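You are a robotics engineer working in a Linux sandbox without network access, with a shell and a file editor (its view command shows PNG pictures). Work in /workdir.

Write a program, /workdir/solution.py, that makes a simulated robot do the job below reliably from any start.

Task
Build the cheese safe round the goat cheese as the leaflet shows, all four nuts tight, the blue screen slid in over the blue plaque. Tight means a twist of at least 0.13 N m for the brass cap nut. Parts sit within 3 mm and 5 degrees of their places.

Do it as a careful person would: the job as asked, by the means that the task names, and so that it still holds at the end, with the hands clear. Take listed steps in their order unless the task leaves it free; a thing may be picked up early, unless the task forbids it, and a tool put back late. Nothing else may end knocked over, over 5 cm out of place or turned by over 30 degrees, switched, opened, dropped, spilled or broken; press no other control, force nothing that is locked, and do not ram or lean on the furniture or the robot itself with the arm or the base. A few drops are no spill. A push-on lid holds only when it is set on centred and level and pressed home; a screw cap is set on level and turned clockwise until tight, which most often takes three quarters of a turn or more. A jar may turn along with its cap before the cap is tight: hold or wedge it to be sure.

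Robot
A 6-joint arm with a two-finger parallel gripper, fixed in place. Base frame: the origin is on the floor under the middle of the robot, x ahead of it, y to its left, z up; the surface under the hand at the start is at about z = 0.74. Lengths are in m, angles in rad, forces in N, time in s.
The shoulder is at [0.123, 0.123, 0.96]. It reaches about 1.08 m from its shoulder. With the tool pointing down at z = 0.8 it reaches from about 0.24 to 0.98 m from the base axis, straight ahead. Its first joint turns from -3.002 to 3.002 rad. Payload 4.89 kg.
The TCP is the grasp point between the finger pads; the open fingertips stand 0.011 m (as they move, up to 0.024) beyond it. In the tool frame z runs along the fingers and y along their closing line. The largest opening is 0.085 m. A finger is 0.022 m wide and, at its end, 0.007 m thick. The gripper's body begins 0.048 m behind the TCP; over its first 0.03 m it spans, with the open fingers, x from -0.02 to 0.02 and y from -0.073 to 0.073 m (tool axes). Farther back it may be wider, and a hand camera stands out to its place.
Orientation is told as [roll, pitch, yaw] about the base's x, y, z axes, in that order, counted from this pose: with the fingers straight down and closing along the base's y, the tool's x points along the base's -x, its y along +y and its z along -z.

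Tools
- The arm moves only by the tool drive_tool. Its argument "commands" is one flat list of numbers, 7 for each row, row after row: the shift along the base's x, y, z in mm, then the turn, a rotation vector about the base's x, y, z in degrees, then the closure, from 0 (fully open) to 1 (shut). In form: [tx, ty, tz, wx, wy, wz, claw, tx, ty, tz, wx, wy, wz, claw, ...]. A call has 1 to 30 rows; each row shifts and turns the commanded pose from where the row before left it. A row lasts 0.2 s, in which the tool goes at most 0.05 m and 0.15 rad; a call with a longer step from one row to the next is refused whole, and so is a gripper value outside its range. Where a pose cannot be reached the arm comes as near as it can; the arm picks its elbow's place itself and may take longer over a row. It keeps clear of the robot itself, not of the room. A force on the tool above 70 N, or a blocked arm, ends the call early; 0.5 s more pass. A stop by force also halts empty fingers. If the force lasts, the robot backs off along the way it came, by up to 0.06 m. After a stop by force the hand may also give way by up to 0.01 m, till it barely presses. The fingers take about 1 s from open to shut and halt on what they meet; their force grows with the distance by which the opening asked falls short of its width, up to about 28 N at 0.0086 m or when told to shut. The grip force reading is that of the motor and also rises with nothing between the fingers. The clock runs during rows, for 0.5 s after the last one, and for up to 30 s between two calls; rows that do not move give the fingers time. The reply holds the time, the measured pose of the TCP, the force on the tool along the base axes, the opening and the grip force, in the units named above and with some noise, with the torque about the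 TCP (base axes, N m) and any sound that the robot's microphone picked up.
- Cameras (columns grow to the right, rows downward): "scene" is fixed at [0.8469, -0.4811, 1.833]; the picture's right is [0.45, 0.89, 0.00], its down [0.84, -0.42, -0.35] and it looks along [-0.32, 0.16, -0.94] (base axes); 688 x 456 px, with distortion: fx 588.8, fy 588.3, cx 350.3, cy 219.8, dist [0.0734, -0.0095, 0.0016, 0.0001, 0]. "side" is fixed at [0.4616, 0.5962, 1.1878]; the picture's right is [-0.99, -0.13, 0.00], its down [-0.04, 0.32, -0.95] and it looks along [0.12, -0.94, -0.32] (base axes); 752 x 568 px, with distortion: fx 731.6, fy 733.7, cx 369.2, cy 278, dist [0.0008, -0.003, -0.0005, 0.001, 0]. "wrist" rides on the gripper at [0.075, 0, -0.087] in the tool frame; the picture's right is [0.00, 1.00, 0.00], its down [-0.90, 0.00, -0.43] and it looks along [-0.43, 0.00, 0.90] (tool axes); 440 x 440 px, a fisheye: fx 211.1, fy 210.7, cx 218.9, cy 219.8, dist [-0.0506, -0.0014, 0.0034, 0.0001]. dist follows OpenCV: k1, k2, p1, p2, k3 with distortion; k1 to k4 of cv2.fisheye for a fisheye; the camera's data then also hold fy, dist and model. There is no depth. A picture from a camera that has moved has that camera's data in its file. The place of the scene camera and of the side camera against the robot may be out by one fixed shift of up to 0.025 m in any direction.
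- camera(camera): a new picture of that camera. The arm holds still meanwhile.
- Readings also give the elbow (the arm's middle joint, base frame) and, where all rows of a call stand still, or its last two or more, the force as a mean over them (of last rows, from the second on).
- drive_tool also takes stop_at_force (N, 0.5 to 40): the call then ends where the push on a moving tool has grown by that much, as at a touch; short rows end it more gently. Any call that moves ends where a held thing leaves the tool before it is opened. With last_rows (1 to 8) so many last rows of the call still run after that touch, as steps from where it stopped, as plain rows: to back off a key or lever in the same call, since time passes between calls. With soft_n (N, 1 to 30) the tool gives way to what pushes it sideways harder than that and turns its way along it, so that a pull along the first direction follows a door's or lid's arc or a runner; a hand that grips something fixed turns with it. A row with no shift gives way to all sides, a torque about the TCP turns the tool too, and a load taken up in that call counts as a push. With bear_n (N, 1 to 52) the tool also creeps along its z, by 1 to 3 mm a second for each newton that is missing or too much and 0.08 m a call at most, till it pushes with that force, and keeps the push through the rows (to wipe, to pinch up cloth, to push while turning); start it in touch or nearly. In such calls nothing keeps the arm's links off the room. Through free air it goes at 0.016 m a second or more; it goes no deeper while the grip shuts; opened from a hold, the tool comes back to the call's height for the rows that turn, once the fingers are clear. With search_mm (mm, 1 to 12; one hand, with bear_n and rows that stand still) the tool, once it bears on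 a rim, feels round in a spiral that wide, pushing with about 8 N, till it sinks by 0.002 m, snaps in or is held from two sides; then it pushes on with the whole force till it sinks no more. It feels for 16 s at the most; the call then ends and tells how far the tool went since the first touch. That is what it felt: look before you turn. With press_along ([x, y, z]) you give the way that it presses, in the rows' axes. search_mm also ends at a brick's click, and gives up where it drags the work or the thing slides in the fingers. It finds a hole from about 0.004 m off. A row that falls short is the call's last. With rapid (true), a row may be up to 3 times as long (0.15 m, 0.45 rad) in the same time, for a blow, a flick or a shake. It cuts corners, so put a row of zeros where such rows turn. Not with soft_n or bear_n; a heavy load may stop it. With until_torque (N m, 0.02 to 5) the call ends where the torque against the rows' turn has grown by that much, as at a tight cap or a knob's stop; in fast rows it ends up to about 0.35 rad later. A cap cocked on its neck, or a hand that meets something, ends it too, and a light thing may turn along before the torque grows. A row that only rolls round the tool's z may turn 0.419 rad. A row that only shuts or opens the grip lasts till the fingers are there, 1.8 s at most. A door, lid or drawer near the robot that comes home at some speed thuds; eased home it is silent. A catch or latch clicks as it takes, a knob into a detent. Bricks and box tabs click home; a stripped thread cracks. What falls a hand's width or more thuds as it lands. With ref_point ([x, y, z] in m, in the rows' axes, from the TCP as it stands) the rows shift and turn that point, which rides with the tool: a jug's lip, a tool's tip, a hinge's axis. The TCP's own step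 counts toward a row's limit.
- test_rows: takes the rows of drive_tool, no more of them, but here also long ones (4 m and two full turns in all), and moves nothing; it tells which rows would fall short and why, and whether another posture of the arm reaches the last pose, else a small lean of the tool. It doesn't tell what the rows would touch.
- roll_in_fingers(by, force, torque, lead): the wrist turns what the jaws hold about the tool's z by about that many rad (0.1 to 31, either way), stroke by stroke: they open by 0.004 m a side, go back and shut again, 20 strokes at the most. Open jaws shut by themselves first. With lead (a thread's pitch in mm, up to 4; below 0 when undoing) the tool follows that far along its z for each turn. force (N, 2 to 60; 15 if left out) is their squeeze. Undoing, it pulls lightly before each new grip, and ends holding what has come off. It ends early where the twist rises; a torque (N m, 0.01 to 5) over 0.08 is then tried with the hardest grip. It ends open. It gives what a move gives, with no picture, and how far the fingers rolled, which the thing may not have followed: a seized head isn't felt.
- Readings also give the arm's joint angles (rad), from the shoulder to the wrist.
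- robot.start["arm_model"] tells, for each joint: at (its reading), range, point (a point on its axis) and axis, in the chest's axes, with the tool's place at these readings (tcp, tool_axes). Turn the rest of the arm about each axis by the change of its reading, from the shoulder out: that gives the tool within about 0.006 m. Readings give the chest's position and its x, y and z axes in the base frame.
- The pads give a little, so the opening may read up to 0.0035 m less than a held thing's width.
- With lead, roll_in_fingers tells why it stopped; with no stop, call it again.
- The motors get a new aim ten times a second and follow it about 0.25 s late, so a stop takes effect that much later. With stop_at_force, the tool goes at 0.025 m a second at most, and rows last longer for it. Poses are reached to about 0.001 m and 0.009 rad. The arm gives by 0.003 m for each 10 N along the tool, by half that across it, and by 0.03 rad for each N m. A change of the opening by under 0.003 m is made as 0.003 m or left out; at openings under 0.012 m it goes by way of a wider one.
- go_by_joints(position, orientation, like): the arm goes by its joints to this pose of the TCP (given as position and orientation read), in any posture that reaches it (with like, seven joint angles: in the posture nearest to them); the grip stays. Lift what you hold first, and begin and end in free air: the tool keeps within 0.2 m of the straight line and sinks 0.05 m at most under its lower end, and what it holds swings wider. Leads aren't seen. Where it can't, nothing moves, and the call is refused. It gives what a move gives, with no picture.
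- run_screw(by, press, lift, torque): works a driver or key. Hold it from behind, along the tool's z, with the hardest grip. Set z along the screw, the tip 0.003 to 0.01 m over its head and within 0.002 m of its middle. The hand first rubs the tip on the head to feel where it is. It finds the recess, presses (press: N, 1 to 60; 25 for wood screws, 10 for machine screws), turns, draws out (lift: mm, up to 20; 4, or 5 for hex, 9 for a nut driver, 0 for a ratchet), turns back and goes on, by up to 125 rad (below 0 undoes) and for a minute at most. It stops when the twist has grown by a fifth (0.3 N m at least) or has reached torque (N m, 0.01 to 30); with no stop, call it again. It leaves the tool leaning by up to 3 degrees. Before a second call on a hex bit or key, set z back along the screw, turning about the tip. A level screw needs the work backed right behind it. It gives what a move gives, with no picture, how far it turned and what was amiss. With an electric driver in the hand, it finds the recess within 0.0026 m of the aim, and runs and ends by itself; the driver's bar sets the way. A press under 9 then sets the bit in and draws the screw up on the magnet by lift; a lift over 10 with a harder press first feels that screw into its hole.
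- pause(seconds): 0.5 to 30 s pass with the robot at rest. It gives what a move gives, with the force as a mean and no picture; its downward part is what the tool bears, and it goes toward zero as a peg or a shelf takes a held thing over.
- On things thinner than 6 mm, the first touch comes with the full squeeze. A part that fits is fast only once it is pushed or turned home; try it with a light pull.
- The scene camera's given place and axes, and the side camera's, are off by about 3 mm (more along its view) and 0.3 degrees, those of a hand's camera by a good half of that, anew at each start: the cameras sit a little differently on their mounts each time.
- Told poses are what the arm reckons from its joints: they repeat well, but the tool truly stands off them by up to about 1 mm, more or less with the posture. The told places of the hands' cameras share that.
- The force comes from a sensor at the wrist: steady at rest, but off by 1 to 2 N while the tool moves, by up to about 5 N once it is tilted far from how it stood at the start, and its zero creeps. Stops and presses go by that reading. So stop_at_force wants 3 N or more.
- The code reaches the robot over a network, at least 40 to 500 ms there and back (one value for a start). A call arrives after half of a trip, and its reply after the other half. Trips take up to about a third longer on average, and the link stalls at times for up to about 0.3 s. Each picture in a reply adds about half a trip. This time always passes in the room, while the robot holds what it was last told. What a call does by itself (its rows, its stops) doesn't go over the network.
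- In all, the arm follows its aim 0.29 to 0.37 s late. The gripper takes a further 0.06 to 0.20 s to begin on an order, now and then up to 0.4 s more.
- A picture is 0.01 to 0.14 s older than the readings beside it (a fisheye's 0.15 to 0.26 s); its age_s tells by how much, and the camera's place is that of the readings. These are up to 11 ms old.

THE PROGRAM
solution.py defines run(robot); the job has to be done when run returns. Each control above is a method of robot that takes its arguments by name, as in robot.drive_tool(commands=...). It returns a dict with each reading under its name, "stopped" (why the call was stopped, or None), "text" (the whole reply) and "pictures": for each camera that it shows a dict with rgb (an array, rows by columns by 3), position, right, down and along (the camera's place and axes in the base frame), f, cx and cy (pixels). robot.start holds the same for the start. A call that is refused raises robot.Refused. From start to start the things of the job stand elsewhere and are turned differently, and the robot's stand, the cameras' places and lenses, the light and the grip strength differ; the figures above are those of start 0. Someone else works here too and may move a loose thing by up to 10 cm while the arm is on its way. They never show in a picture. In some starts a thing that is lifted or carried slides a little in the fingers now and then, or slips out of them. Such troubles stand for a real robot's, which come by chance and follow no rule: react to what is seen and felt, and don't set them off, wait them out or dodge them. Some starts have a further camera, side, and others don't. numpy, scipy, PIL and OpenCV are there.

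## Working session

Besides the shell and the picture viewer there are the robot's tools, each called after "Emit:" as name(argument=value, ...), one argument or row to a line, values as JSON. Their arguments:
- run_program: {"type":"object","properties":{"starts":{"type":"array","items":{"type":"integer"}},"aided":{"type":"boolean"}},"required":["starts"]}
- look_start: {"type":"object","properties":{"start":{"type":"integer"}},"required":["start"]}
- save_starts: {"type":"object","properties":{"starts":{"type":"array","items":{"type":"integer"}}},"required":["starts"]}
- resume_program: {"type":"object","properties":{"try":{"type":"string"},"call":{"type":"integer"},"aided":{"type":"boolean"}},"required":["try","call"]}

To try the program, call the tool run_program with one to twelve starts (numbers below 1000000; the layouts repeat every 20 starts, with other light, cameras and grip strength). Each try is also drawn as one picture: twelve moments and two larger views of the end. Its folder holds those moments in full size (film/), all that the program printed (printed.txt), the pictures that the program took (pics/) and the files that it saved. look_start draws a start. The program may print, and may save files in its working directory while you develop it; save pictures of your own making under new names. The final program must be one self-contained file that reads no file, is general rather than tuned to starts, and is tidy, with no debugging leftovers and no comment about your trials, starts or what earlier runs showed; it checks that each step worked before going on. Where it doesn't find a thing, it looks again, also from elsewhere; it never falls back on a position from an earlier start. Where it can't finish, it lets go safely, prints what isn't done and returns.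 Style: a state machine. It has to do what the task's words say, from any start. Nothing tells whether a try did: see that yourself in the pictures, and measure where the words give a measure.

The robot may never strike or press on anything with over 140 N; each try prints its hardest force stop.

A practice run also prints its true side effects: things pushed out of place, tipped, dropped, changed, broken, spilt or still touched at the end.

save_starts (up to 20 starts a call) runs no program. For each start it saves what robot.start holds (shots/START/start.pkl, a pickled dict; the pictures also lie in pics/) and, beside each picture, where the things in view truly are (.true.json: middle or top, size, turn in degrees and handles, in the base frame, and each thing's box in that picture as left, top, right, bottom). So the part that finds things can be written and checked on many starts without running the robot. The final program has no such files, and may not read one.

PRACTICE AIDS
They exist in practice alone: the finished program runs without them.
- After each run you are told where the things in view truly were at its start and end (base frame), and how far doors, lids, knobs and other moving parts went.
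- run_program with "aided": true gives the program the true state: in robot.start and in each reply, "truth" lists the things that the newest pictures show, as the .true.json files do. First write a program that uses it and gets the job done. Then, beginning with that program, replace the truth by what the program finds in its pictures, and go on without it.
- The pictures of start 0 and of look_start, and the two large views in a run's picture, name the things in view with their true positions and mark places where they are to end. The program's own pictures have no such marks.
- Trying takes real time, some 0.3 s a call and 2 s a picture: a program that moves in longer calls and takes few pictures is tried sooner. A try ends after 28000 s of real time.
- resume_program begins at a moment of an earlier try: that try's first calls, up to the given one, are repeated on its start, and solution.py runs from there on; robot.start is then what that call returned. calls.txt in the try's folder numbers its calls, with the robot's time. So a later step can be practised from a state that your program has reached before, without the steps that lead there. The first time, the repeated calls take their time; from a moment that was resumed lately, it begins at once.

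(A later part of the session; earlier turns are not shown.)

```bash
cd /workdir && cat src/40_detect.py
```

```text
# ---------------------------------------------------------------- finding things

def surface(views, kind, points):
    """How much these points look like a kind of surface, from -1 to 1, and 0 where no view shows them."""
    total, weight = 0.0, 0.01
    for view in views:
        pixels = view.project(points)
        steepness = np.clip(unit(view.eye - points)[..., 2], 0, 1)
        trust = sample(view.clear, pixels) * view.framed(pixels) * steepness ** 4
        total = total + trust * (2 * sample(view.map_of(kind), pixels) - 1)
        weight = weight + trust
    return (total / weight).astype(np.float32)


def plan_grid(centre, half, step, z):
    offsets = np.arange(-round(half / step), round(half / step) + 1) * step
    xs, ys = np.meshgrid(centre[0] + offsets, centre[1] + offsets, indexing='ij')
    return np.dstack([xs, ys, np.full_like(xs, z)])


def peaks(scores, least, spacing):
    """The indices of the local maxima above a level, best first."""
    found = np.argwhere((scores == ndimage.maximum_filter(scores, 2 * spacing + 1)) & (scores > least))
    kept = []
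    for index in sorted(map(tuple, found), key=lambda index: -scores[index]):
        if all(np.hypot(index[0] - i, index[1] - j) > spacing for i, j in kept):
            kept.append(index)
    return kept


def spots(xs, ys):
    return np.array(list(itertools.product(xs, ys)), float)


def ring(radius, count=12):
    return np.array([radius * heading(angle)[:2] for angle in np.arange(count) * 2 * np.pi / count])


def frame(half, count=4):
    side = spots(np.linspace(-half, half, count + 1)[:-1], [-half])
    return np.vstack([side @ level(0, 0, 0, k * QUARTER)[:2, :2].T for k in range(4)])


def search(views, probes, centre, half, floor, step, yaws=(0.0,), least=0.5):
    """Slides and turns a pattern over the table. Returns (score, pose) pairs, best first.

    A probe is (kind of surface, height in mm, spots in mm, weight); a negative weight asks for anything else.
    """
    margin = int(max(np.linalg.norm(probe[2], axis=1).max() for probe in probes) * MM / step) + 2
    size = 2 * round(half / step) + 1
    maps = [surface(views, kind, plan_grid(centre, (size // 2 + margin) * step, step, floor + z * MM))
            for kind, z, _, _ in probes]
    best, best_yaw = np.full((size, size), -9.0, np.float32), np.zeros((size, size))
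    for yaw in yaws:
        scores = np.zeros((size, size), np.float32)
        for values, (_, _, places, weight) in zip(maps, probes):
            cells = np.round(places @ level(0, 0, 0, yaw)[:2, :2].T * MM / step).astype(int) + margin
            scores += sum(values[i:i + size, j:j + size] for i, j in cells) * np.float32(weight / len(cells))
        best_yaw[scores > best] = yaw
        best = np.maximum(best, scores)
    best = cv2.GaussianBlur(best, (0, 0), 0.7) / sum(abs(probe[3]) for probe in probes)
    grid = plan_grid(centre, size // 2 * step, step, floor)
    return [(best[index], level(*grid[index], best_yaw[index])) for index in peaks(best, least, int(0.014 / step) + 1)]


def turns(degrees, period=360):
    return np.arange(0, period, degrees) * DEG


def nearest_view(views, where):
    """The view that looks most steeply down on a place that it shows."""
    point = where[:3, 3] + UP * 0.02
    return max(views, key=lambda view: unit(view.eye - point)[2] + view.sees(point[None])[0])


def find_base(views, centre, half, floor):
    """The base's pose, to within a quarter turn, in a list that is empty if it is not seen."""
    probes = [('straw', 19, frame(43), 2), ('straw', 19, frame(58), -1), ('oak', 18, frame(60), 1),
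              ('oak', 18, frame(97, 6), 1), ('oak', 8, frame(116, 6), -0.5)]
    for _, where in search(views, probes, centre, half, floor, 5 * MM, turns(5, 90), 0.25)[:1]:
        where, share = fit(nearest_view(views, where), BASE, where, reaches=(7, 5, 3, 2))
        if share > 0.5:
            return [where]
    return []


def find_roof(views, centre, half, floor):
    probes = [('pine', 8, frame(96, 6), 2), ('pine', 8, frame(58), 1), ('pine', 8, frame(110, 6), -1)]
    for _, where in search(views, probes, centre, half, floor, 5 * MM, turns(4, 90), 0.25)[:1]:
        view = nearest_view(views, where)
        where, _ = fit(view, Shape(ROOF.solids[:1], 'wood'), where, reaches=(8, 5, 3, 2))
        slot = np.array([(x, -PITCH, 8) for x in range(-60, 61, 10)]) * MM
        sides = [where @ level(0, 0, 0, k * QUARTER) for k in range(4)]
        marks = [surface(views, 'pine', carry(side, slot)).mean() for side in sides]
        where, share = fit(view, ROOF, sides[np.argmin(marks)], reaches=(3, 2))
        if share > 0.5 and np.sort(marks)[1] - min(marks) > 0.4:
            return [where]
    return []


def rack_slot(rack, slot):
    return rack @ level(0, RACK_SLOTS[slot] * MM, 5 * MM)


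def find_rack(views, centre, half, floor, filled):
    """The rack's pose; filled tells which slots hold a screen, the last one being the blue screen's."""
    rails = range(-60, 61, 15)
    probes = [('dark', 32, np.vstack([frame(70), frame(40)]), 2), ('dark', 16, frame(92), -1)]
    if any(filled[:3]):
        probes.append(('pine', 124, spots(rails, [y for y, full in zip(RACK_SLOTS[:3], filled) if full]), 1.5))
    if filled[3]:
        probes += [('blue', 121, spots(rails, RACK_SLOTS[3:]), 1), ('blue', 155, spots((-15, 0, 15), RACK_SLOTS[3:]), 0.5)]
    for _, where in search(views, probes, centre, half, floor, 5 * MM, turns(6), 0.1)[:1]:
        yaws = yaw_of(where) + np.arange(-8, 9) * DEG
        for _, where in search(views, probes, where[:3, 3], 0.014, floor, 2 * MM, yaws, 0.3)[:1]:
            return where
    return None


def find_table(views, centre, floor):
    """The table top's pose, with its y pointing away from the robot."""
    half = TABLE_TOP.points.max(axis=0)[:2] / MM
    probes = [('table', 0, frame(1, 16) * (half + margin), weight) for margin, weight in ((-15, 1), (15, -1))]
    yaws = bearing(centre) - QUARTER + np.arange(-60, 61, 2) * DEG
    _, spot = search(views, probes, centre, 0.5, floor, 10 * MM, yaws, -1)[0]
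    return fit_level(views, TABLE_TOP, spot)[0]


def find_leaflet(views, centre, half, floor):
    probes = []
    for up, drawn, blank, weight in ((45, (-118, -101, -84, 80, 103, 126), (-180, -155, -45, 25, 45, 160, 185), 2),
                                     (125, (-155, -52, 52), (-103, 103, 135, 165), 1),
                                     (205, (-155, -52, 25, 52, 80, 155), (-108,), 0.5)):
        y, z = -94 + up * np.cos(55 * DEG), up * np.sin(55 * DEG)
        probes += [('print', z, spots(drawn, (y - 7, y + 7)), weight), ('table', z, spots(blank, (y - 7, y + 7)), weight)]
    yaws = bearing(centre) - QUARTER + np.arange(-48, 49, 4) * DEG
    for _, spot in search(views, probes, centre, half, floor, 8 * MM, yaws, 0.55)[:1]:
        where, share = fit_level(views, LEAFLET_FACE, spot @ level(0, 8 * MM, 0))
        return where if share > 0.4 else spot
    return None


def distinct(poses, spacing):
    """The poses without those that lie close to an earlier one."""
    kept = []
    for where in poses:
        if all(apart(where, other) > spacing for other in kept):
            kept.append(where)
    return kept


def find_nuts(views, centre, half, floor):
    probes = [('brass', 12, np.vstack([ring(3, 6), [(0, 0)]]), 2), ('brass', 12, ring(20), -1)]
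    found = [(unit(view.eye - where[:3, 3])[2], where) for view in views
             for _, where in search([view], probes, centre, half, floor, 2.5 * MM, least=0.3)[:10]
             if view.sees(carry(where, [NUT.middle]))[0]]
    return distinct([where for _, where in sorted(found, key=lambda pair: -pair[0])], 0.017)


def bright_disc(view, centre, half, floor, ground):
    """The best match, as (score, pose), of a pale disc like the cheese's top that is brighter than all round it."""
    step = 2.5 * MM
    grid = plan_grid(centre, half + 0.045, step, floor + 32 * MM)
    pixels = view.project(grid)
    light, around = (sample(view.map_of(kind), pixels) for kind in ('light', ground))
    pale = sample(np.maximum(view.map_of('table'), view.map_of('rind')), pixels)

    def at(values, spot):
        return np.roll(values, tuple(-np.round(spot * MM / step).astype(int)), (0, 1))

    rim = np.mean([np.clip((at(light, 20 * spot) - at(light, 31 * spot)) / 0.05, -1, 1) for spot in ring(1, 16)], axis=0)
    colour = np.mean([at(pale, 15 * spot) + at(np.maximum(pale, around), 45 * spot) for spot in ring(1, 16)], axis=0) / 2
    steep = sample(view.clear, pixels) * view.framed(pixels) * (unit(view.eye - grid)[..., 2] > 0.8)
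    scores = cv2.GaussianBlur(rim * colour ** 2 * steep, (0, 0), 0.8)[18:-18, 18:-18]
    return scores.max(), level(*grid[18:-18, 18:-18].reshape(-1, 3)[scores.argmax(), :2], floor)


def find_cheese(views, centre, half, floor):
    """The cheese is told by its shape, or, where the hand shades it, by its colour."""
    ground = 'base' if floor > TABLE + 0.01 else 'table'
    score, where = max((bright_disc(view, centre, half, floor, ground) for view in views), key=lambda pair: pair[0])
    if score > 0.8:
        return [where]
    probes = [('rind', 32, np.vstack([ring(10, 6), ring(20)]), 2), (ground, 10, ring(40, 16), 1)]
    return [where for _, where in search(views, probes, centre, half, floor, 3 * MM, least=0.45)[:1]]


def find_bores(view, centre, half, floor):
    """Dark dots in oak at the height of a standing post's top."""
    step = 1.25 * MM
    grid = plan_grid(centre, half, step, floor + 124 * MM)
    pixels = view.project(grid)
    light, oak = sample(view.map_of('light'), pixels), sample(view.map_of('oak'), pixels)
    radius = np.hypot(*np.mgrid[-8:9, -8:9]) * step
    core, rim = (zone.astype(np.float32) / zone.sum() for zone in (radius < 2.1 * MM, (radius > 6 * MM) & (radius < 9.5 * MM)))
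    darkest_rim = cv2.erode(light, (rim > 0).astype(np.uint8))
    scores = (1 - cv2.filter2D(light, -1, core) / np.maximum(darkest_rim, 0.05)) * cv2.filter2D(oak, -1, rim) ** 2
    scores *= sample(view.clear, pixels) * view.framed(pixels) * (unit(view.eye - grid)[..., 2] > 0.55)
    return [level(*grid[index][:2], floor) for index in peaks(scores, 0.1, 12)[:16]]


def groove_mark(view, side):
    """How clearly a post shows a groove on its +x side: as a stripe down that face, or else as a notch in its top."""
    def contrast(groove, beside):
        groove, beside = (np.log(view.colours(carry(side, np.multiply(points, MM))) + 0.05) for points in (groove, beside))
        return np.linalg.norm(groove - beside.mean(axis=0), axis=1).mean()

    heights = [z for z in range(60, 115, 6) if view.sees(carry(side, np.array([(15, -9, z), (15, 9, z)]) * MM)).all()]
    if len(heights) > 2 and unit(carry(inverse(side), view.eye) - (15 * MM, 0, 90 * MM))[0] > 0.15:
        return np.mean([contrast([(15, y, z) for y in (-2.5, 0, 2.5)], [(15, -9, z), (15, 9, z)]) for z in heights])
    return contrast([(x, y, 124) for x in (12, 13.5) for y in (-2, 0, 2)], [(12.5, -8.5, 124), (12.5, 8.5, 124), (8, 0, 124)])


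def fit_post(view, where):
    """A standing post's pose from its bore's place, with its grooves facing its x and y, and the share of edges met."""
    top = Shape(POST_BODY, None, rectangle(0, 0, 15, 15, 124, 'any'))
    where = max((where @ level(0, 0, 0, yaw) for yaw in turns(6, 90)), key=lambda option: evidence(view, top, option))
    where, _ = fit(view, POST_BLANK, where, reaches=(3, 2))
    sides = [where @ level(0, 0, 0, k * QUARTER) for k in range(4)]
    marks = np.array([groove_mark(view, side) for side in sides])
    return fit(view, POST, sides[np.argmax(marks + np.roll(marks, -1))], reaches=(2,))


def find_posts(views, centre, half, floor):
    """The poses of the standing posts."""
    body = np.array([(x, y, z) for z in (122, 100, 75, 50, 25) for x, y in ring(7, 4)]) * MM
    found = []
    for where in [bore for view in views for bore in find_bores(view, centre, half, floor)]:
        points = carry(where, body)
        showing = {view: points[seen] for view in views for seen in [view.sees(points)] if seen[:8].all()}
        if not showing or any(apart(where, other) < 0.02 for other in found):
            continue
        if min(sample(view.map_of('wood'), view.project(seen)).mean() for view, seen in showing.items()) > 0.7:
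            where, share = fit_post(nearest_view(showing, where), where)
            if share > 0.55:
                found.append(where)
    return found


def lying(shape, tilt=QUARTER):
    """The pose, from the spot under its middle, of an upright shape that has fallen along x."""
    turned_over = pose(turn=(0, tilt, 0)) @ pose(-shape.middle)
    return shifted(turned_over, -UP * carry(turned_over, shape.points)[:, 2].min())


def find_lying_posts(views, centre, half, floor):
    lengths = range(-50, 51, 20)
    probes = [('oak', 22, spots(lengths, (-7, 7)), 2), ('oak', 15, spots(lengths, (-32, 32)), -1), ('oak', 15, spots((-80, 80), (-7, 7)), -0.5)]
    found = []
    for _, spot in search(views, probes, centre, half, floor, 4 * MM, turns(6, 180), 0.5)[:8]:
        view = nearest_view(views, spot)
        where, share = fit(view, POST_OUTLINE, spot @ lying(POST), reaches=(7, 5, 3, 2))
        if share > 0.6 and view.sees(carry(where, POST.wire)).mean() > 0.7:
            found.append(where)
    return distinct(found, 0.03)


def frames_round(view, hole):
    """The poses of a screen's frame whose window would show as this contour."""
    outline = cv2.convexHull(view.rays(hole))
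    corners = cv2.approxPolyDP(outline, 0.04 * cv2.arcLength(outline, True), True)
    if len(corners) != 4 or cv2.contourArea(corners) > 1.3 * cv2.contourArea(view.rays(hole)):
        return []
    window = np.array([a for a, _, _ in FRAME.marks])
    solutions = [cv2.solvePnPGeneric(window * (1, 1, 0), np.roll(corners[::-1], k, axis=0), np.eye(3), None, flags=cv2.SOLVEPNP_IPPE)
                 for k in (0, 1)]
    return [view.camera @ pose(place.ravel(), turn.ravel()) @ level(0, 0, -window[0, 2])
            for _, rotations, places, _ in solutions for turn, place in zip(rotations, places) if np.isfinite(turn).all()]


def fit_frame(views, where, floor):
    """Refines the pose of a screen's frame, which lies flat or leans on something. Returns it with the share of edges met."""
    stages = (5, 4, 3, 2), (1.5, 1.5)
    where, share = fit_jointly(views, FRAME, where, (5 * MM, 5 * MM, 10 * MM, 0.1, 0.1, 0.05), *stages)
    if tilt_of(where) < 5 * DEG and where[2, 3] < floor + 12 * MM:
        where = level(*where[:2, 3], floor + 3 * MM, yaw_of(where))
        return fit_jointly(views, FRAME, where, resting(where), *stages)
    return where, share


def windows(view, kind):
    """The contours of the holes in a kind of surface. What shows through a mesh is darker, so brightness helps to tell them."""
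    for least in (0, 0.3, 0.45, 0.6):
        mask = (view.map_of(kind) * view.clear > 0.4) & (view.map_of('light') > least)
        contours, nesting = cv2.findContours(mask.astype(np.uint8), cv2.RETR_CCOMP, cv2.CHAIN_APPROX_NONE)
        yield from (contour for k, contour in enumerate(contours) if nesting[0, k, 3] >= 0 and cv2.contourArea(contour) > 300)


def find_frames(views, kind, centre, half, floor):
    """The poses of screens' frames with this kind of surface, the clearest first. One view can mislead, so others have to agree."""
    rim, mesh = (np.insert(frame(1) * size, 2, 3, axis=1) * MM for size in ((61.5, 52.5), (30, 25)))
    found = []
    for view in views:
        known = [(where @ inverse(ON_FRAME))[:3, 3] for shape, where in view.things if PANE in shape.solids]
        for rough in [where for hole in windows(view, kind) for where in frames_round(view, hole)]:
            line = unit(rough[:3, 3] - view.eye)
            is_known = any(np.linalg.norm(np.cross(line, middle - view.eye)) < 0.022 for middle in known)
            if is_known or np.abs(rough[:2, 3] - centre[:2]).max() > half or not -0.04 < rough[2, 3] - floor < 0.2:
                continue
            where, share = fit_frame([view], rough, floor)
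            is_alike = surface([view], kind, carry(where, rim)).mean() > 0.5 > 1 + surface([view], 'straw', carry(where, mesh)).mean()
            if share > 0.7 and is_alike and view.sees(carry(where, rim)).mean() > 0.7:
                showing = [other for other in views if other is not view and other.sees(carry(where, rim)).mean() > 0.5]
                showing.sort(key=lambda other: np.linalg.norm(other.eye - where[:3, 3]))
                where, share = fit_frame([view] + showing[:2], where, floor)
                if share > 0.65:
                    found.append((share - 0.3 * (not showing) - np.linalg.norm(view.eye - where[:3, 3]) / 2, where))
    return distinct([where for _, where in sorted(found, key=lambda pair: -pair[0])], 0.05)


def plaque_mark(view, side):
    """How much cooler in colour the middle of the base's -y side is than its ends, or None if that is hidden."""
    warmths = []
    for xs in (range(-28, 29, 4), [*range(-72, -47, 4), *range(48, 73, 4)]):
        face = carry(side, np.array([(x, -104.5, z) for x in xs for z in (8, 11)]) * MM)
        seen = view.sees(face)
        if seen.mean() < 0.3:
            return None
        colours = view.colours(face[seen]) + 0.02
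        warmths.append(np.log(colours[:, 0] / colours[:, 2]).mean())
    return warmths[1] - warmths[0]
```

```bash
cd /workdir && cat src/30_vision.py; cat src/20_parts.py
```

```text
# ---------------------------------------------------------------- pictures

CLIPPED = 249
CONTRASTS = {
    'dark': (-0.33, -0.33, -0.33),
    'pale': (0.33, 0.33, 0.33),
    'wood': (1.0, 0.0, -1.0),
    'straw': (-0.5, 1.0, -0.5),
    'brass': (0.6, 0.4, -1.0),
    'blue': (-1.0, 0.0, 1.0),
    'any': (0.0, 0.0, 0.0),
}


def within(values, low, high, soft):
    return np.clip(0.5 + np.minimum(values - low, high - values) / soft, 0, 1)


# Surfaces by brightness (the table's is 1) and the logarithms of red over green and green over blue.
SURFACES = {
    'light': lambda light, a, b: light,
    'table': lambda light, a, b: within(a, -0.05, 0.045, 0.03) * within(b, -0.06, 0.04, 0.03) * within(light, 0.45, 9, 0.1),
    'straw': lambda light, a, b: within(a, 0.03, 0.17, 0.04) * within(b, 0.31, 0.56, 0.06) * within(light, 0.5, 9, 0.1),
    'wood': lambda light, a, b: within(a, 0.09, 0.5, 0.05) * within(b - a, -0.06, 0.26, 0.08) * within(b, 0.14, 9, 0.06),
    'oak': lambda light, a, b: within(a, 0.185, 0.5, 0.05) * within(b - a, -0.03, 0.26, 0.08) * within(light, 0.25, 9, 0.1),
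    'base': lambda *colour: np.maximum(SURFACES['oak'](*colour), SURFACES['straw'](*colour)),
    'pine': lambda light, a, b: within(a, 0.09, 0.21, 0.04) * within(b - a, 0.01, 0.2, 0.06) * within(light, 0.55, 9, 0.15),
    'brass': lambda light, a, b: within(a, 0.05, 0.4, 0.05) * within(b - a, 0.4, 9, 0.16) * within(light, 0.25, 9, 0.1),
    'blue': lambda light, a, b: within(a + b, -9, -0.22, 0.15) * within(light, 0.08, 9, 0.04),
    'dark': lambda light, a, b: within(light, -9, 0.45, 0.15),
    'rind': lambda light, a, b: within(a, -0.01, 0.07, 0.03) * within(b, 0.035, 0.16, 0.03) * within(light, 0.6, 9, 0.1),
    'print': lambda light, a, b: np.maximum(within(a + b, 0.12, 9, 0.08), within(light, -9, 0.5, 0.1)),
}


def camera_of(picture):
    axes = np.array([picture['right'], picture['down'], picture['along']], float).T
    return pose(picture['position'], Rotation.from_matrix(axes).as_rotvec())


class View:
    """A picture of the hand camera, with the tool's pose and the fingers' opening."""

    def __init__(self, picture, tool, opening, mount=MOUNT, white=None):
        self.lens = np.array([picture['f'], picture.get('fy', picture['f'])])
        self.middle = np.array([picture['cx'], picture['cy']])
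        self.dist = picture['dist']
        self.tool, self.camera, self.maps = tool, tool @ mount, {}
        self.hand, self.things = [(gripper_shape(opening), tool)], []
        raw = np.asarray(picture['rgb'], np.float32)
        self.white, brightness = table_white(raw, white)
        self.rgb = raw / (self.white * brightness).astype(np.float32)
        self.clipped = raw > CLIPPED
        self.size = np.array(raw.shape[1::-1])

    @property
    def eye(self):
        return self.camera[:3, 3]

    def pixels(self, local):
        """The pixels of points given in the camera's frame."""
        k = self.dist
        radius = np.hypot(local[..., 0], local[..., 1]) + 1e-12
        angle = np.arctan2(radius, local[..., 2])
        square = np.minimum(angle, 1.6) ** 2
        gain = angle / radius * (1 + square * (k[0] + square * (k[1] + square * (k[2] + square * k[3]))))
        return local[..., :2] * gain[..., None] * self.lens + self.middle

    def project(self, points):
        return self.pixels(carry(inverse(self.camera), points))

    def rays(self, pixels):
        """Where these pixels would lie in a pinhole camera of focal length 1."""
        flat = (np.reshape(pixels, (-1, 1, 2)) - self.middle) / self.lens
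        return cv2.fisheye.undistortPoints(flat, np.eye(3), np.array(self.dist[:4], float)).astype(np.float32)

    def framed(self, pixels):
        return np.linalg.norm(pixels - (self.size - 1) / 2, axis=-1) < self.size[0] / 2 - 4

    def behind(self, things):
        """The same view, minding that these (shape, pose) pairs hide what lies behind them."""
        view = copy.copy(self)
        view.things = self.things + list(things)
        return view

    def sees(self, points):
        """Which points lie in the picture and are not hidden."""
        flat = np.reshape(points, (-1, 3))
        seen = self.framed(self.project(flat))
        for shape, where in self.hand + self.things:
            back = inverse(where)
            eye, local = carry(back, self.eye), carry(back, flat[seen])
            hidden = np.zeros(len(local), bool)
            for solid in shape.solids:
                hidden |= solid.hides(eye, local, 1.5 * MM)
            seen[np.flatnonzero(seen)[hidden]] = False
        return seen.reshape(np.shape(points)[:-1])

    def colours(self, points):
        return sample(self.rgb, self.project(points))

    def clear(self):
        """The pixels that show the room, not the hand or what it holds."""
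        grid = np.dstack(np.meshgrid(np.arange(self.size[0]), np.arange(self.size[1])))
        mask = self.framed(grid).astype(np.uint8)
        shares = np.linspace(0, 1, 7)[:, None, None]
        for shape, where in self.hand:
            for solid in shape.solids:
                points = solid.ends[:, 0] * shares + solid.ends[:, 1] * (1 - shares)
                pixels = self.project(carry(where, points.reshape(-1, 3)))
                cv2.fillConvexPoly(mask, cv2.convexHull(pixels.astype(np.int32)), 0)
        return cv2.erode(mask, np.ones((7, 7), np.uint8)).astype(np.float32)

    def creases(self):
        """For four directions, how near each pixel is to an edge across that direction; 0 on the hand."""
        smooth = cv2.GaussianBlur(np.log(self.rgb + 0.08), (0, 0), 0.8)
        down, right = np.gradient(smooth, axis=(0, 1))
        slopes = [np.linalg.norm(right * np.cos(angle) + down * np.sin(angle), axis=2) for angle in np.arange(4) * np.pi / 4]
        return [cv2.GaussianBlur((np.tanh(slope / 0.1) - 0.35).astype(np.float32) * self.clear, (0, 0), 1.0) for slope in slopes]

    def map_of(self, kind):
        """For each pixel, how much it looks like this kind of surface, from 0 to 1. Overexposed colours are guessed."""
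        if kind not in self.maps:
            red, green, blue = np.moveaxis(cv2.GaussianBlur(self.rgb, (0, 0), 0.7) + 0.02, 2, 0)
            a, b = np.log(red / green), np.log(green / blue)
            b = np.where(self.clipped[..., 1], np.maximum(1.25 * b, 0), b)
            a = np.where(self.clipped[..., 0], np.maximum(a, np.minimum(b / 2, 0.125)), a)
            self.maps[kind] = SURFACES[kind]((red + green + blue) / 3, a, b)
        return self.maps[kind]


def sample(image, pixels, how=cv2.INTER_LINEAR):
    flat = np.reshape(pixels, (-1, 2)).astype(np.float32)
    count = len(flat)
    grid = np.pad(flat, ((0, 1024 - count % 1024), (0, 0))).reshape(-1, 1024, 2)
    values = cv2.remap(image, grid[..., 0], grid[..., 1], how, borderMode=cv2.BORDER_REPLICATE)
    return values.reshape((-1,) + image.shape[2:])[:count].reshape(np.shape(pixels)[:-1] + image.shape[2:])


def table_white(raw, white=None):
    """The colour cast and the brightness of the pale table top in a picture."""
    pixels = cv2.blur(raw, (5, 5))[::3, ::3].reshape(-1, 3) + 1.0
    shade = pixels / (1.0 if white is None else white)
    pale = (shade.max(axis=1) - shade.min(axis=1) < 0.2 * shade.max(axis=1)) & (shade.mean(axis=1) > 70)
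    if pale.sum() < 50:
        return (np.ones(3) if white is None else white), 170.0
    pixels, lights = pixels[pale], pixels[pale].mean(axis=1)
    brightness = np.percentile(lights, 75)
    if white is None:
        table = pixels[lights > 0.82 * brightness]
        table = table[table.max(axis=1) <= max(CLIPPED, np.percentile(table.max(axis=1), 5))]
        white = np.median(table / table.mean(axis=1, keepdims=True), axis=0)
    return white, brightness


# ---------------------------------------------------------------- fitting shapes to edges

class Edges:
    """Points along the edges of a shape that a view should show, in the shape's frame."""

    def __init__(self, view, shape, where, spacing=2.5, hidden_too=False):
        self.view = view
        eye = carry(inverse(where), view.eye)
        lines = [(a, b, contrast, np.cross(UP, b - a), False) for a, b, contrast in shape.marks if eye[2] > a[2]]
        for solid in shape.solids if shape.contrast else ():
            middle = solid.points.mean(axis=0)
            for a, b in solid.outline(eye):
                across = np.cross(b - a, a - eye)
                if min(a[2], b[2]) > shape.outline_from:
                    lines.append((a, b, shape.contrast, across * np.sign(across @ (middle - a)), True))
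        rows = []
        for a, b, contrast, inward, is_outline in lines:
            length = np.linalg.norm(np.diff(view.project(carry(where, [a, b])), axis=0))
            count = int(np.clip(length / spacing + 0.5, 1, 60))
            trim = min(0.4, 1.5 / max(length, 1e-6)) if count > 2 else 0.0
            for share in trim + (1 - 2 * trim) * (np.arange(count) + 0.5) / count:
                rows.append([*(a + share * (b - a)), *unit(b - a), *unit(inward), *CONTRASTS[contrast], is_outline])
        rows = np.array(rows).reshape(-1, 13)
        points, inward, is_outline = rows[:, :3], rows[:, 6:9], rows[:, 12:] > 0
        keep = view.sees(carry(where, points)) | hidden_too
        outside = points - inward * 0.3 * MM
        probe = np.where(is_outline, eye + 3 * (outside - eye), points + UP * 0.3 * MM)
        for solid in shape.solids:
            keep &= ~solid.hides(eye, probe)
        rows = rows[keep]
        self.points, self.along, self.inward, self.contrast = rows[:, :3], rows[:, 3:6], rows[:, 6:9], rows[:, 9:12]

    def lay(self, local):
        """The points' pixels and inward normals, with the shape at this pose in the camera's frame."""
        stack = np.array([self.points, self.points + self.along * 1e-4, self.points + self.inward * 1e-4])
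        pixels, ahead, within = self.view.pixels(carry(local, stack))
        normals = unit((ahead - pixels)[:, ::-1] * (-1, 1))
        return pixels, normals * np.sign(np.sum(normals * (within - pixels), axis=1, keepdims=True))

    def steps(self, pixels, normals, offsets):
        """How strongly the picture steps the expected way at these offsets along the normals."""
        sideways = np.array([-1.0, 0.0, 1.0])[:, None, None, None] * (normals[:, ::-1] * (-1, 1))[:, None]
        places = pixels[:, None] + offsets[:, None] * normals[:, None] + sideways
        half = 0.75 * normals[:, None]
        change = (sample(self.view.rgb, places + half, cv2.INTER_CUBIC)
                  - sample(self.view.rgb, places - half, cv2.INTER_CUBIC)).mean(axis=0)
        signed = np.einsum('noc,nc->no', change, self.contrast)
        return np.where(self.contrast.any(axis=1)[:, None], signed, np.linalg.norm(change, axis=2) * 0.6)

    def match(self, local, reach):
        """The nearest strong edge to each point: its pixel, the normal and a weight."""
        pixels, normals = self.lay(local)
        offsets = np.arange(-reach - 0.5, reach + 0.75, 0.5)
        steps = self.steps(pixels, normals, offsets)
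        inner = steps[:, 1:-1]
        peaks = (inner >= steps[:, :-2]) & (inner > steps[:, 2:])
        ranking = np.where(peaks, inner, 0) * np.exp(-0.5 * (offsets[1:-1] / reach) ** 2)
        best, rows = ranking.argmax(axis=1) + 1, np.arange(len(pixels))
        before, top, after = steps[rows, best - 1], steps[rows, best], steps[rows, best + 1]
        fine = np.clip(0.5 * (before - after) / np.minimum(before - 2 * top + after, -1e-6), -0.5, 0.5)
        weights = np.clip((top - 0.015) / 0.05, 0, 1) * (ranking.max(axis=1) > 0)
        return pixels + (offsets[best] + 0.5 * fine)[:, None] * normals, normals, weights

    def score(self, local):
        """The mean evidence for the edges with the shape at this pose."""
        if len(self.points) < 6:
            return -1.0
        pixels, normals = self.lay(local)
        steps = self.steps(pixels, normals, np.array([-1.0, 0.0, 1.0])).max(axis=1)
        return np.mean(np.clip(steps / 0.12, -0.3, 1))


def adjust(edge_sets, locals_of, spreads, reaches=(5, 3, 2, 1.5), start=None):
    """Fits parameters to edges.

    locals_of(values) gives each set's pose in its camera's frame; the values are drawn to zero as
    far as their spreads allow. Returns the values and the share of edge points that were met.
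    """
    spreads = np.asarray(spreads, float)
    values = np.zeros(len(spreads)) if start is None else np.array(start, float)
    if sum(len(edges.points) for edges in edge_sets) < 6:
        return values, 0.0
    for reach in reaches:
        matches = [edges.match(local, reach) if len(edges.points) else None
                   for edges, local in zip(edge_sets, locals_of(values))]
        weights = np.concatenate([match[2] for match in matches if match])

        def misses(trial):
            return np.concatenate([np.sum((edges.view.pixels(carry(local, edges.points)) - match[0]) * match[1], axis=1)
                                   for edges, local, match in zip(edge_sets, locals_of(trial), matches) if match])

        errors = misses(values)
        slopes = np.array([(misses(values + step) - errors) / 1e-5 for step in np.eye(len(values)) * 1e-5]).T
        change = np.zeros(len(values))
        for scale in (0.6 * reach, 0.4 * reach, 0.3 * reach, 0.3 * reach):
            trust = weights / (1 + ((errors + slopes @ change) / scale) ** 2) ** 2
            change = -np.linalg.solve(slopes.T @ (slopes * trust[:, None]) + np.diag(spreads ** -2),
                                      slopes.T @ (errors * trust) + values * spreads ** -2)
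        values = values + change
    return values, np.mean((weights > 0.2) & (np.abs(misses(values)) < 1.0))


def resting(where, turn=0.3):
    """The spreads, in its own axes, of a thing that may slide and turn on a level top."""
    up = np.abs(where[2, :3])
    return np.concatenate([20 * MM * (1 - up), turn * up]) + 1e-6


def fit_jointly(views, shape, where, spreads, *stages):
    """Refines a pose by shifts along and turns about its own axes. Returns it with the share of edges met."""
    values = np.zeros(6)

    def moved(trial):
        return where @ pose(trial[:3], trial[3:])

    for reaches in stages:
        values, share = adjust([Edges(view, shape, moved(values)) for view in views],
                               lambda trial: [inverse(view.camera) @ moved(trial) for view in views], spreads, reaches, values)
    return moved(values), share


def fit(view, shape, where, spreads=None, reaches=(5, 3, 2)):
    """The same for one view. Without spreads, the thing rests on a level top."""
    return fit_jointly([view], shape, where, resting(where) if spreads is None else spreads, reaches, (1.5, 1.5))


def fit_level(views, shape, rough):
    """The same for the place and the heading of a large thing."""
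    return fit_jointly(views, shape, rough, resting(rough, 0.1), (9, 7, 5, 3), (3, 2, 1.5))


def evidence(view, shape, where):
    """How strongly a view shows the edges of a shape at this pose."""
    return Edges(view, shape, where).score(inverse(view.camera) @ where)


def misfit(view, shape, where):
    """By how many pixels the edges of a shape at this pose miss those of a view, up to 1.5."""
    edges, local = Edges(view, shape, where, spacing=1.0), inverse(view.camera) @ where
    if len(edges.points) < 6:
        return 1.5
    matched, normals, weights = edges.match(local, 2)
    misses = np.abs(np.sum((matched - edges.lay(local)[0]) * normals, axis=1))
    return np.sqrt(np.mean(np.where(weights > 0.2, np.minimum(misses, 1.5), 1.5) ** 2))


def calibrate(views, base):
    """The hand camera's pose on the tool and the base's pose, from views of it with the hand turned different ways."""
    def poses_of(values):
        return MOUNT @ pose(values[:3], values[3:6]), base @ level(*values[6:])

    spreads = [2 * MM] * 3 + [0.003] * 3 + [0.02, 0.02, 1.5 * MM, 0.2]
    values = np.zeros(len(spreads))
    for reaches in ((6, 4, 3), (2, 1.5, 1.5)):
        mount, where = poses_of(values)
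        for view in views:
            view.camera = view.tool @ mount
        values, share = adjust([Edges(view, BASE, where) for view in views],
                               lambda trial: [inverse(view.tool @ poses_of(trial)[0]) @ poses_of(trial)[1] for view in views],
                               spreads, reaches, values)
    return *poses_of(values), share


STILL = (0.3 * MM, 0.2 * MM, 0.5 * MM, 0.002, 0.002, 0.002)
SINKING = (0.2 * MM, 0.2 * MM, 2 * MM, 0.002, 0.002, 0.002)
LOOSE = (3 * MM, 0.3 * MM, 5 * MM, 0.02, 0.05, 0.005)


def fit_held(view, shape, held, slack):
    """A held thing's pose in the tool's frame, given where it was last and how far it can slide.

    A straight slide is believed readily, any other change only where the picture speaks clearly for it.
    """
    still, score = settle_held(view, shape, held, STILL)
    sunk, sunk_score = scan_held(view, shape, held, slack)
    moved, moved_score = search_held(view, shape, held, slack)
    if moved_score > max(score, sunk_score) + 0.1:
        return moved
    return sunk if sunk_score > max(0.7, score - 0.03) else still


def slid(held, values):
    return pose(values[:3], values[3:]) @ held


def settle_held(view, shape, held, spreads):
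    """Refines a held thing's pose in the tool's frame. Returns it with the evidence for its edges."""
    local = inverse(view.camera) @ view.tool
    edges = Edges(view, shape, view.tool @ held)
    if len(edges.points) < 6:
        return held, 0.0
    values, _ = adjust([edges], lambda trial: [local @ slid(held, trial)], spreads, (2.5, 1.5, 1.5))
    return slid(held, values), edges.score(local @ slid(held, values))


def scan_held(view, shape, held, slack):
    """How far a held thing has slid straight up or down. Returns its pose in the tool's frame with the evidence for its edges."""
    local = inverse(view.camera) @ view.tool
    edges = Edges(view, shape, view.tool @ held, hidden_too=True)
    options = [shifted(held, -view.tool[2, :3] * slide) for slide in np.arange(-16 * MM, slack, MM)]
    return settle_held(view, shape, max(options, key=lambda option: edges.score(local @ option)), SINKING)


def search_held(view, shape, held, slack):
    """Where a held thing has slid and turned to. Returns its pose in the tool's frame with the evidence for its edges."""
    local = inverse(view.camera) @ view.tool
    edges = Edges(view, shape, view.tool @ held, spacing=4, hidden_too=True)
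    normals = edges.lay(local @ held)[1]
    directions = np.round(np.arctan2(normals[:, 1], normals[:, 0]) / (np.pi / 4)).astype(int) % 4
    points = carry(held, edges.points)

    def scores(trials):
        moved = np.einsum('tij,pj->tpi', Rotation.from_rotvec(trials[:, 3:]).as_matrix(), points) + trials[:, None, :3]
        pixels = view.pixels(carry(local, moved))
        return sum(sample(view.creases[k], pixels[:, directions == k]).sum(axis=1) for k in np.unique(directions))

    random = np.random.default_rng(0)
    spreads = np.array([5 * MM, 0.2 * MM, 0, 0.02, 0.08, 0.003])
    trials = random.normal(size=(5000, 6)) * spreads
    trials[:, :3] -= random.uniform(-8 * MM, slack, (len(trials), 1)) * view.tool[2, :3]
    spreads[2] = 6 * MM
    for shrink in (0.25, 0.12, 0.06):
        best = trials[np.argsort(-scores(trials))[:60]]
        trials = np.vstack([best, np.repeat(best, 25, axis=0) + random.normal(size=(1500, 6)) * spreads * shrink])
    best = trials[np.argsort(-scores(trials))[[0, 5, 20]]]
    return max((settle_held(view, shape, slid(held, values), LOOSE) for values in best), key=lambda pair: pair[1])

# ---------------------------------------------------------------- the kit (mm, each part from the middle of its underside)

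TABLE = 0.74
PITCH = 80
CORNERS = ((-1, -1), (1, -1), (1, 1), (-1, 1))
RACK_SLOTS = (-57, -19, 19, 57)

BOARD = box((-104, 104), (-104, 104), (0, 18))
RODS = [box((i * PITCH - 2.5, i * PITCH + 2.5), (j * PITCH - 2.5, j * PITCH + 2.5), (18, 154)) for i, j in CORNERS]
BASE = Shape([BOARD], 'wood', rectangle(0, 0, 50.1, 50.1, 19, 'straw'))
BASE_TOP = Shape([BOARD], 'wood', BASE.marks, outline_from=17)
BASE_WITH_RODS = Shape([BOARD] + RODS)

POST_TOP = ((-15, -15), (15, -15), (15, -4), (10.5, -4), (10.5, 4), (15, 4),
            (15, 15), (4, 15), (4, 10.5), (-4, 10.5), (-4, 15), (-15, 15))
POST_BODY = [box((-15, 15), (-15, 15), (0, 124))]
POST_OUTLINE = Shape(POST_BODY, 'wood')
POST_BLANK = Shape(POST_BODY, 'wood', circle(0, 0, 3.4, 124, 'dark') + rectangle(0, 0, 15, 15, 124, 'any'))
POST = Shape(POST_BODY, 'wood', circle(0, 0, 3.4, 124, 'dark') * 2 + polygon(POST_TOP, 124, 'any'))

PANE = box((-68.5, 68.5), (-3, 3), (0, 119))
TAB = box((-24, 24), (-3, 3), (119, 158))
FLY_SCREEN = Shape([PANE], None, rectangle(0, 0, 68.5, 3, 119, 'wood'))
BLUE_SCREEN = Shape([PANE, TAB], None, rectangle(0, 0, 68.5, 3, 119, 'blue') + rectangle(0, 0, 14, 3, 158, 'blue')[::2])
STILE = Shape([box((54.5, 68.5), (-3, 3), (0, 119))], 'any')
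FRAME = Shape([box((-68.5, 68.5), (-59.5, 59.5), (-3, 3))], 'any', rectangle(0, 0, 54.5, 45.5, 3, 'any'))
ON_FRAME = pose((0, 59.5 * MM, 0), (QUARTER, 0, 0))  # a screen's pose from the middle of its frame, face up
RACK = Shape([box((-80, 80), (-75, 75), (0, 32))], 'dark')

HANDLE = Solid([(i * x * MM, j * 9 * MM, z * MM) for i, j in CORNERS for x, z in ((38, 8), (33, 31), (28, 35))])
ROOF_SLOT = rectangle(0, -PITCH, 69.5, 4, 8, 'dark')
ROOF = Shape([box((-102, 102), (-102, 102), (0, 8)), HANDLE], 'wood', ROOF_SLOT)
ROOF_TOP = Shape(ROOF.solids, None, rectangle(0, 0, 102, 102, 8, 'any') + ROOF_SLOT)

NUT = Shape([turned((9.2, 0), (9.2, 18), (5, 20.4), (1, 21))], 'brass')
CHEESE = Shape([turned((24.7, 0), (27.2, 4), (27.2, 29), (24.7, 33))], 'any')
CHEESE_ON_STRAW = Shape([turned((25.2, 0), (27.7, 4), (27.7, 29), (25.2, 33))], 'blue')
TABLE_TOP = Shape([box((-681, 681), (-360, 360), (-120, 0))], None, rectangle(0, 0, 681, 360, 0, 'pale'))
LEAFLET = Shape([prism(212, ((-96, 0), (-96, 3), (92, 266), (97, 0)))])
LEAFLET_FACE = Shape([prism(210, ((-96, 3), (92, 266), (96, 262)))], 'pale')


# ---------------------------------------------------------------- the robot (the hand in the tool's frame)

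MOUNT = pose((0.0751, 0, -0.0872)) @ pose(turn=(0, -0.445, 0)) @ pose(turn=(0, 0, QUARTER))
WIDEST = 0.085


def fingertip(opening):
    """How far the fingertips stand beyond the TCP at this opening."""
    return -0.033 + np.sqrt(0.057 ** 2 - (opening / 2 - 0.006) ** 2)


def gripper_shape(opening):
    return gripper_of(round(opening / MM))


@functools.cache
def gripper_of(millimetres):
    half, tip = millimetres / 2, fingertip(millimetres * MM) / MM

    def plate(side, half_x, outline):
        return prism(half_x, [(side * y, z) for y, z in outline])

    solids = [box((-20, 20), (-40, 40), (-100, -46))]
    for side in (-1, 1):
        solids += [
            plate(side, 11, [(half, tip), (half + 7, tip), (half + 13, tip - 7), (half + 13, tip - 42), (half, tip - 42)]),
            plate(side, 19.5, [(half + 1, tip - 38), (half + 13, tip - 38), (19, -70), (6, -70)]),
            plate(side, 14, [(half + 13, tip - 42), (half + 28, tip - 43), (61 + half / 3.5, -62 - half / 3),
                             (61 + half / 3.5, -95), (30, -95)])]
    return Shape(solids)


STAND = Shape([box((-150, 150), (-150, 150), (0, 900))])
WRIST = Shape([turned((39, -98), (45, -240), corners=10), box((-55, -30), (-17, 17), (-125, -80)), box((38, 97), (-14, 14), (-125, -81))])
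```

```bash
cd /workdir && cat src/50_arm.py; cat t5.py; cat dev.py | head -80
```

```text
# ---------------------------------------------------------------- the arm

SHOULDER = np.array([0.06, 0.0, 0.96])
AXIS = SHOULDER[:2]
ARM_LENGTH, WRIST_OFFSET, WRIST_LINK, TOOL_LENGTH, LINK_RADIUS = 0.817, 0.1335, 0.1, 0.242, 0.055
TWIST_LIMIT = 2.9


def swing_at(place):
    """The first joint's angle with the wrist over this place."""
    offset = place[:2] - AXIS
    return bearing(offset) - np.arcsin(WRIST_OFFSET / max(np.linalg.norm(offset), 0.2))


def wrist_of(tool):
    return tool[:3, 3] - TOOL_LENGTH * tool[:3, 2]


def twist_of(tool):
    """The last joint's angle."""
    side = heading(swing_at(wrist_of(tool)) + QUARTER)
    return np.arctan2(side @ tool[:3, 0], side @ tool[:3, 1])


def lean_of(tool):
    """The turn, in its own axes, by which a tool leans from pointing down."""
    return turn_of(inverse(tool_down(tool[:3, 3], yaw_of(tool))) @ tool)


def wrist_joints(tool):
    """The places of the wrist's joints, from the tool to the forearm."""
    wrist = wrist_of(tool)
    side = heading(swing_at(wrist) + QUARTER)
    knuckle = wrist - WRIST_LINK * unit(np.cross(tool[:3, 2], side))
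    return wrist, knuckle, knuckle - WRIST_OFFSET * side


def stretch_of(tool):
    """The share of its length to which the arm is stretched."""
    return np.linalg.norm(wrist_joints(tool)[2] - SHOULDER) / ARM_LENGTH


def fold_of(tool):
    """The angle by which the wrist's first link is folded back from the forearm."""
    wrist, knuckle, joint = wrist_joints(tool)
    chord, link = (np.arctan2(-line[2], line @ heading(swing_at(wrist))) for line in (joint - SHOULDER, wrist - knuckle))
    return chord + np.arccos(min(stretch_of(tool), 1)) - link


def links_of(tool):
    """Points along the middle of the wrist and the forearm."""
    wrist, knuckle, joint = wrist_joints(tool)
    bend = ARM_LENGTH / 2 * np.sqrt(max(1 - stretch_of(tool) ** 2, 0))
    elbow = (SHOULDER + joint) / 2 + bend * unit(np.cross(joint - SHOULDER, knuckle - joint))
    return np.vstack([np.linspace(wrist, knuckle, 3), np.linspace(knuckle, joint, 4), np.linspace(joint, elbow, 10)])


def room_for(tool, opening, things, enough):
    """How near the hand and the arm come to any of these (shape, pose) pairs, as far as it is under enough."""
    return min(distances(links_of(tool), things).min() - LINK_RADIUS,
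               *(gap((shape, tool), things, enough) for shape in (gripper_shape(opening), WRIST)))


def attainable(tool):
    is_wrist_bent = -0.75 < tool[:3, 2] @ heading(swing_at(wrist_of(tool)) + QUARTER) < 0.92
    return is_wrist_bent and abs(twist_of(tool)) < TWIST_LIMIT and 0.2 < stretch_of(tool) < 0.985 and fold_of(tool) < 172 * DEG


def is_tipped(tool):
    return tilt_of(tool) < 130 * DEG


def righted(tool):
    """The pose, if it is tipped far, turned to point down a little ahead of where it was."""
    if not is_tipped(tool):
        return tool
    upright = pose(turn=unit(np.cross(UP, tool[:3, 2])) * (np.pi - tilt_of(tool))) @ tool
    upright[:3, 3] = tool[:3, 3] + tool[:3, 2] * (0.1, 0.1, 0)
    return upright


def drawn_back(tool):
    return tool @ pose((0, 0, -0.045))


def within_reach(tool):
    """The pose, leaning outward as far as the arm needs to get there."""
    axis = heading(bearing(tool[:2, 3] - AXIS) - QUARTER)
    leaning = tool.copy()
    for angle in np.arange(0, 45, 0.5) * DEG:
        leaning[:3, :3] = pose(turn=axis * angle)[:3, :3] @ tool[:3, :3]
        if stretch_of(leaning) < 0.985:
            break
    return leaning


def between(start, goal, share):
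    """A pose on the straight way between two poses."""
    change = inverse(start) @ goal
    return start @ pose(share * change[:3, 3], share * turn_of(change))


def swung(start, goal, share):
    """A pose on an arc round the arm's axis that keeps the last joint within its range."""
    def terms(tool):
        offset = tool[:2, 3] - AXIS
        twist = twist_of(tool)
        slip = wrap(swing_at(tool[:3, 3]) - yaw_of(tool) - twist)
        return np.array([np.linalg.norm(offset), bearing(offset), tool[2, 3], twist + slip, *lean_of(tool)])

    radius, angle, z, twist, *lean = terms(start) * (1 - share) + terms(goal) * share
    place = np.array([*AXIS, z]) + radius * heading(angle)
    return tool_down(place, swing_at(place) - twist) @ pose(turn=lean)


def way(path, start, goal, step, eased=True):
    """Poses along a path, at most a step apart, that start and end gently."""
    coarse = [path(start, goal, share) for share in np.linspace(0, 1, 9)]
    changes = [inverse(a) @ b for a, b in zip(coarse, coarse[1:])]
    length = 8 * max(max(np.linalg.norm(change[:3, 3]) / step, np.linalg.norm(turn_of(change)) / 0.135) for change in changes)
    count = int(length) + 1
    speeds = np.array([0.3, 0.7] + [1.0] * (count - 1) + [0.7, 0.3] if eased and count > 1 else [1.0] * count)
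    return [path(start, goal, share) for share in np.cumsum(speeds) / speeds.sum()]


class Setback(Exception):
    """A step did not go as planned."""


class OutOfReach(Setback):
    """The arm came only part of the way."""


class Arm:
    """Moves the tool through poses and keeps the newest readings."""

    def __init__(self, robot):
        self.robot, self.reading = robot, robot.start
        self.aim, self.closure = self.told, 0.0

    @property
    def told(self):
        turn = Rotation.from_euler('xyz', self.reading['orientation']).as_rotvec()
        return pose(self.reading['position'], turn) @ DOWN

    @property
    def opening(self):
        return self.reading['gripper_width']

    @property
    def is_squeezing(self):
        return self.reading['gripper_force'] > 2

    def rows(self, poses):
        """The commands with a row for each pose."""
        rows = [[*((b - a)[:3, 3] / MM), *(turn_of(b @ inverse(a)) / DEG), self.closure] for a, b in zip([self.aim] + poses, poses)]
        return np.round(rows, 4).ravel().tolist()

    def can_follow(self, poses):
        """Whether the robot finds these poses in reach and clear of itself."""
        sparse_poses = poses[::-(len(poses) // 30 + 1)][::-1]
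        return 'fall short' not in self.robot.test_rows(commands=self.rows(sparse_poses))['text']

    def send(self, poses, **options):
        """One call of the drive. Returns why it was stopped, if it was."""
        self.reading = self.robot.drive_tool(commands=self.rows(poses), **options)
        return self.reading['stopped']

    def drive(self, poses, **options):
        """Goes through these poses. Tells whether it got there without the touch that the options ask for."""
        for first in range(0, len(poses), 30):
            start, batch = self.aim, poses[first:first + 30]
            stopped = self.send(batch, **options)
            if stopped and "row's line" in stopped:
                line = (batch[-1] - start)[:3, 3]
                self.aim = between(start, batch[-1], (self.told - start)[:3, 3] @ line / max(line @ line, 1e-12))
                return False
            if stopped or 'out of reach' in self.reading['text']:
                self.aim = self.told
                raise Setback(stopped) if stopped else OutOfReach('a pose is out of reach')
            self.aim = batch[-1]
        self.resync()
        return True

    def resync(self):
        """Rows are relative, so the commanded pose is only known through where the tool comes to rest."""
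        change = inverse(self.aim) @ self.told
        far = np.linalg.norm(change[:3, 3]) > 1.5 * MM or np.linalg.norm(turn_of(change)) > 0.01
        self.aim = between(self.aim, self.told, 1.0 if far else 0.3)

    def follow(self, poses):
        self.drive(poses + poses[-1:])

    def move(self, goal, step=0.04):
        self.follow(way(between, self.aim, goal, step))

    def rise(self, by, step=0.015):
        self.move(within_reach(shifted(self.aim, UP * by)), step)

    def creep(self, goal, force=4, step=2 * MM):
        """Goes slowly and stops at a touch. Tells whether the goal was reached without one."""
        return self.drive(way(between, self.aim, goal, step, eased=False), stop_at_force=force)

    def settle(self, goal, tip):
        """Corrects the pose in small steps, so that a point given in the tool's frame comes to lie as at the goal."""
        for attempt in range(4):
            told = self.told
            turn, miss = turn_of(goal @ inverse(told)), carry(goal, tip) - carry(told, tip)
            if attempt < 2 and np.abs(turn).max() > 0.0055:
                self.move(goal @ inverse(told) @ self.aim, 5 * MM)
            elif np.abs(miss[:2]).max() > 0.55 * MM or abs(miss[2]) > 1.5 * MM:
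                self.move(shifted(self.aim, miss), 5 * MM)
            else:
                break

    def feel_in(self, width):
        """Bears down and feels round in a spiral, this many mm wide, for a way in."""
        self.send([self.aim], bear_n=7, search_mm=width, press_along=[0, 0, -1])
        self.aim = self.told

    def bear_along(self, poses):
        """Goes through these poses while bearing down lightly."""
        self.drive([self.aim] * 3 + poses + poses[-1:], bear_n=6)

    def roll(self, **options):
        """Turns what lies between the fingers. Returns how far, and whether the twist asked for was reached."""
        self.reading = self.robot.roll_in_fingers(**options)
        self.aim = self.told
        return abs(self.reading['fingers rolled']), 'rose to the torque' in (self.reading['stopped'] or '')

    def route(self, goal, height):
        """Poses that rise to a height, swing over the goal and sink to it."""
        above_start, above_goal = (shifted(where, UP * max(height - where[2, 3], 0)) for where in (self.aim, goal))
        stations, poses = (self.aim, above_start, righted(above_start), righted(above_goal), above_goal, goal), []
        for path, start, end in zip((between, between, swung, between, between), stations, stations[1:]):
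            if not np.allclose(start, end, atol=1e-4):
                poses += way(lambda *ends: within_reach(path(*ends)), start, end, 0.044)
        return poses or [goal]

    def set_opening(self, opening):
        self.closure = float(np.interp(opening / MM, (0, 8.4, 17.1, 25.2, 42.3, 64.4, 85), (1, 0.9, 0.8, 0.7, 0.5, 0.25, 0)))

    def grip(self, opening):
        self.set_opening(opening)
        self.drive([self.aim] * 3)


class HandCamera:
    """Takes pictures and places them in the frame of the arm's own readings."""

    def __init__(self, arm):
        self.arm, self.mount, self.white, self.errors = arm, MOUNT, None, []

    def shoot(self):
        picture = self.arm.robot.camera(camera='wrist')['pictures']['wrist']
        tool, told = camera_of(picture) @ inverse(MOUNT), self.arm.told
        self.errors.append([*(tool - told)[:3, 3], *turn_of(tool @ inverse(told))])
        return picture, self.arm.opening

    def develop(self, picture, opening):
        error = np.mean(self.errors, axis=0)
        given = camera_of(picture) @ inverse(MOUNT)
        tool = pose(turn=-error[3:]) @ given
        tool[:3, 3] = given[:3, 3] - error[:3]
        view = View(picture, tool, opening, self.mount, self.white)
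        self.white = view.white
        return view

    def look(self):
        return self.develop(*self.shoot())
from dev import *
import core
class R: 
    start={'orientation':[0,0,0],'position':[0.6,0,1]}
def load_job(run,call):
    d=pickle.loads(pickle.load(open(f'runs/{run}/states.pkl','rb'))[call]); s=Job(R)
    state,part,loose,fitted,s.arm.aim,s.arm.closure=d.pop('_'); s.camera.__dict__.update(d.pop('cam')); s.__dict__.update(d)
    s.part=None if part is None else ORDER[part]; s.loose=dict(zip(ORDER,loose)); s.fitted=dict(zip(ORDER,fitted)); return s
if __name__=='__main__':
  st=pickle.load(open('runs/025_start17/states.pkl','rb')); print([k for k in st if 430<k<445])
  for c in (438,441):
    j=load_job('025_start17',c); t=j.arm.aim; d=distances(links_of(t),j.obstacles()); print(c,six(t),np.degrees(lean_of(t)),(d*1000).round(0),(links_of(t)[6]*1000).round(0),(links_of(t)[-1]*1000).round(0))
import pickle,cv2,numpy as np,time
from core import *
from vw import load,sheet
def overlay(view,items,scale=3,crop=None):
    im=np.clip(view.rgb*190,0,255).astype(np.uint8)
    im=cv2.resize(im,None,fx=scale,fy=scale,interpolation=cv2.INTER_CUBIC)
    allp=[]
    for shape,where in items:
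        e=Edges(view,shape,where)
        if not len(e.points): continue
        px,n=e.lay(inverse(view.camera)@where); allp.append(px)
        for p in px: cv2.circle(im,tuple(np.round((p+0.5)*scale-0.5).astype(int).tolist()),1,(0,255,0),-1)
    if crop and allp:
        p=np.vstack(allp); lo=np.maximum((p.min(0)-crop)*scale,0).astype(int); hi=((p.max(0)+crop)*scale).astype(int)
        im=im[lo[1]:hi[1],lo[0]:hi[0]]
    return im
def things(S):
    seen=[]
    for p in S.values():
        for x in p['read'].get('truth',[]):
            if not any(x['name']==y['name'] and np.linalg.norm(np.subtract(x['centre'],y['centre']))<0.003 for y in seen): seen.append(x)
    return seen
def tp(x,z=None): return level(x['centre'][0],x['centre'][1],x['foot_top_z'][0] if z is None else z,x['yaw']*DEG)
def shots(run):
    import __main__
    return {p['name']:p for p in pickle.load(open(f'runs/{run}/shots.pkl','rb'))}
def view_of(p): return View(p,p['tool'] if 'tool' in p else camera_of(p)@inverse(MOUNT),p['width'],p.get('mount',MOUNT),p.get('white'))
def six(m): return '(%.1f %.1f %.1f | %.1f %.1f %.1f)'%(*(m[:3,3]*1000),*(turn_of(m)*1000))
np.set_printoptions(suppress=True,linewidth=200,precision=2)
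```

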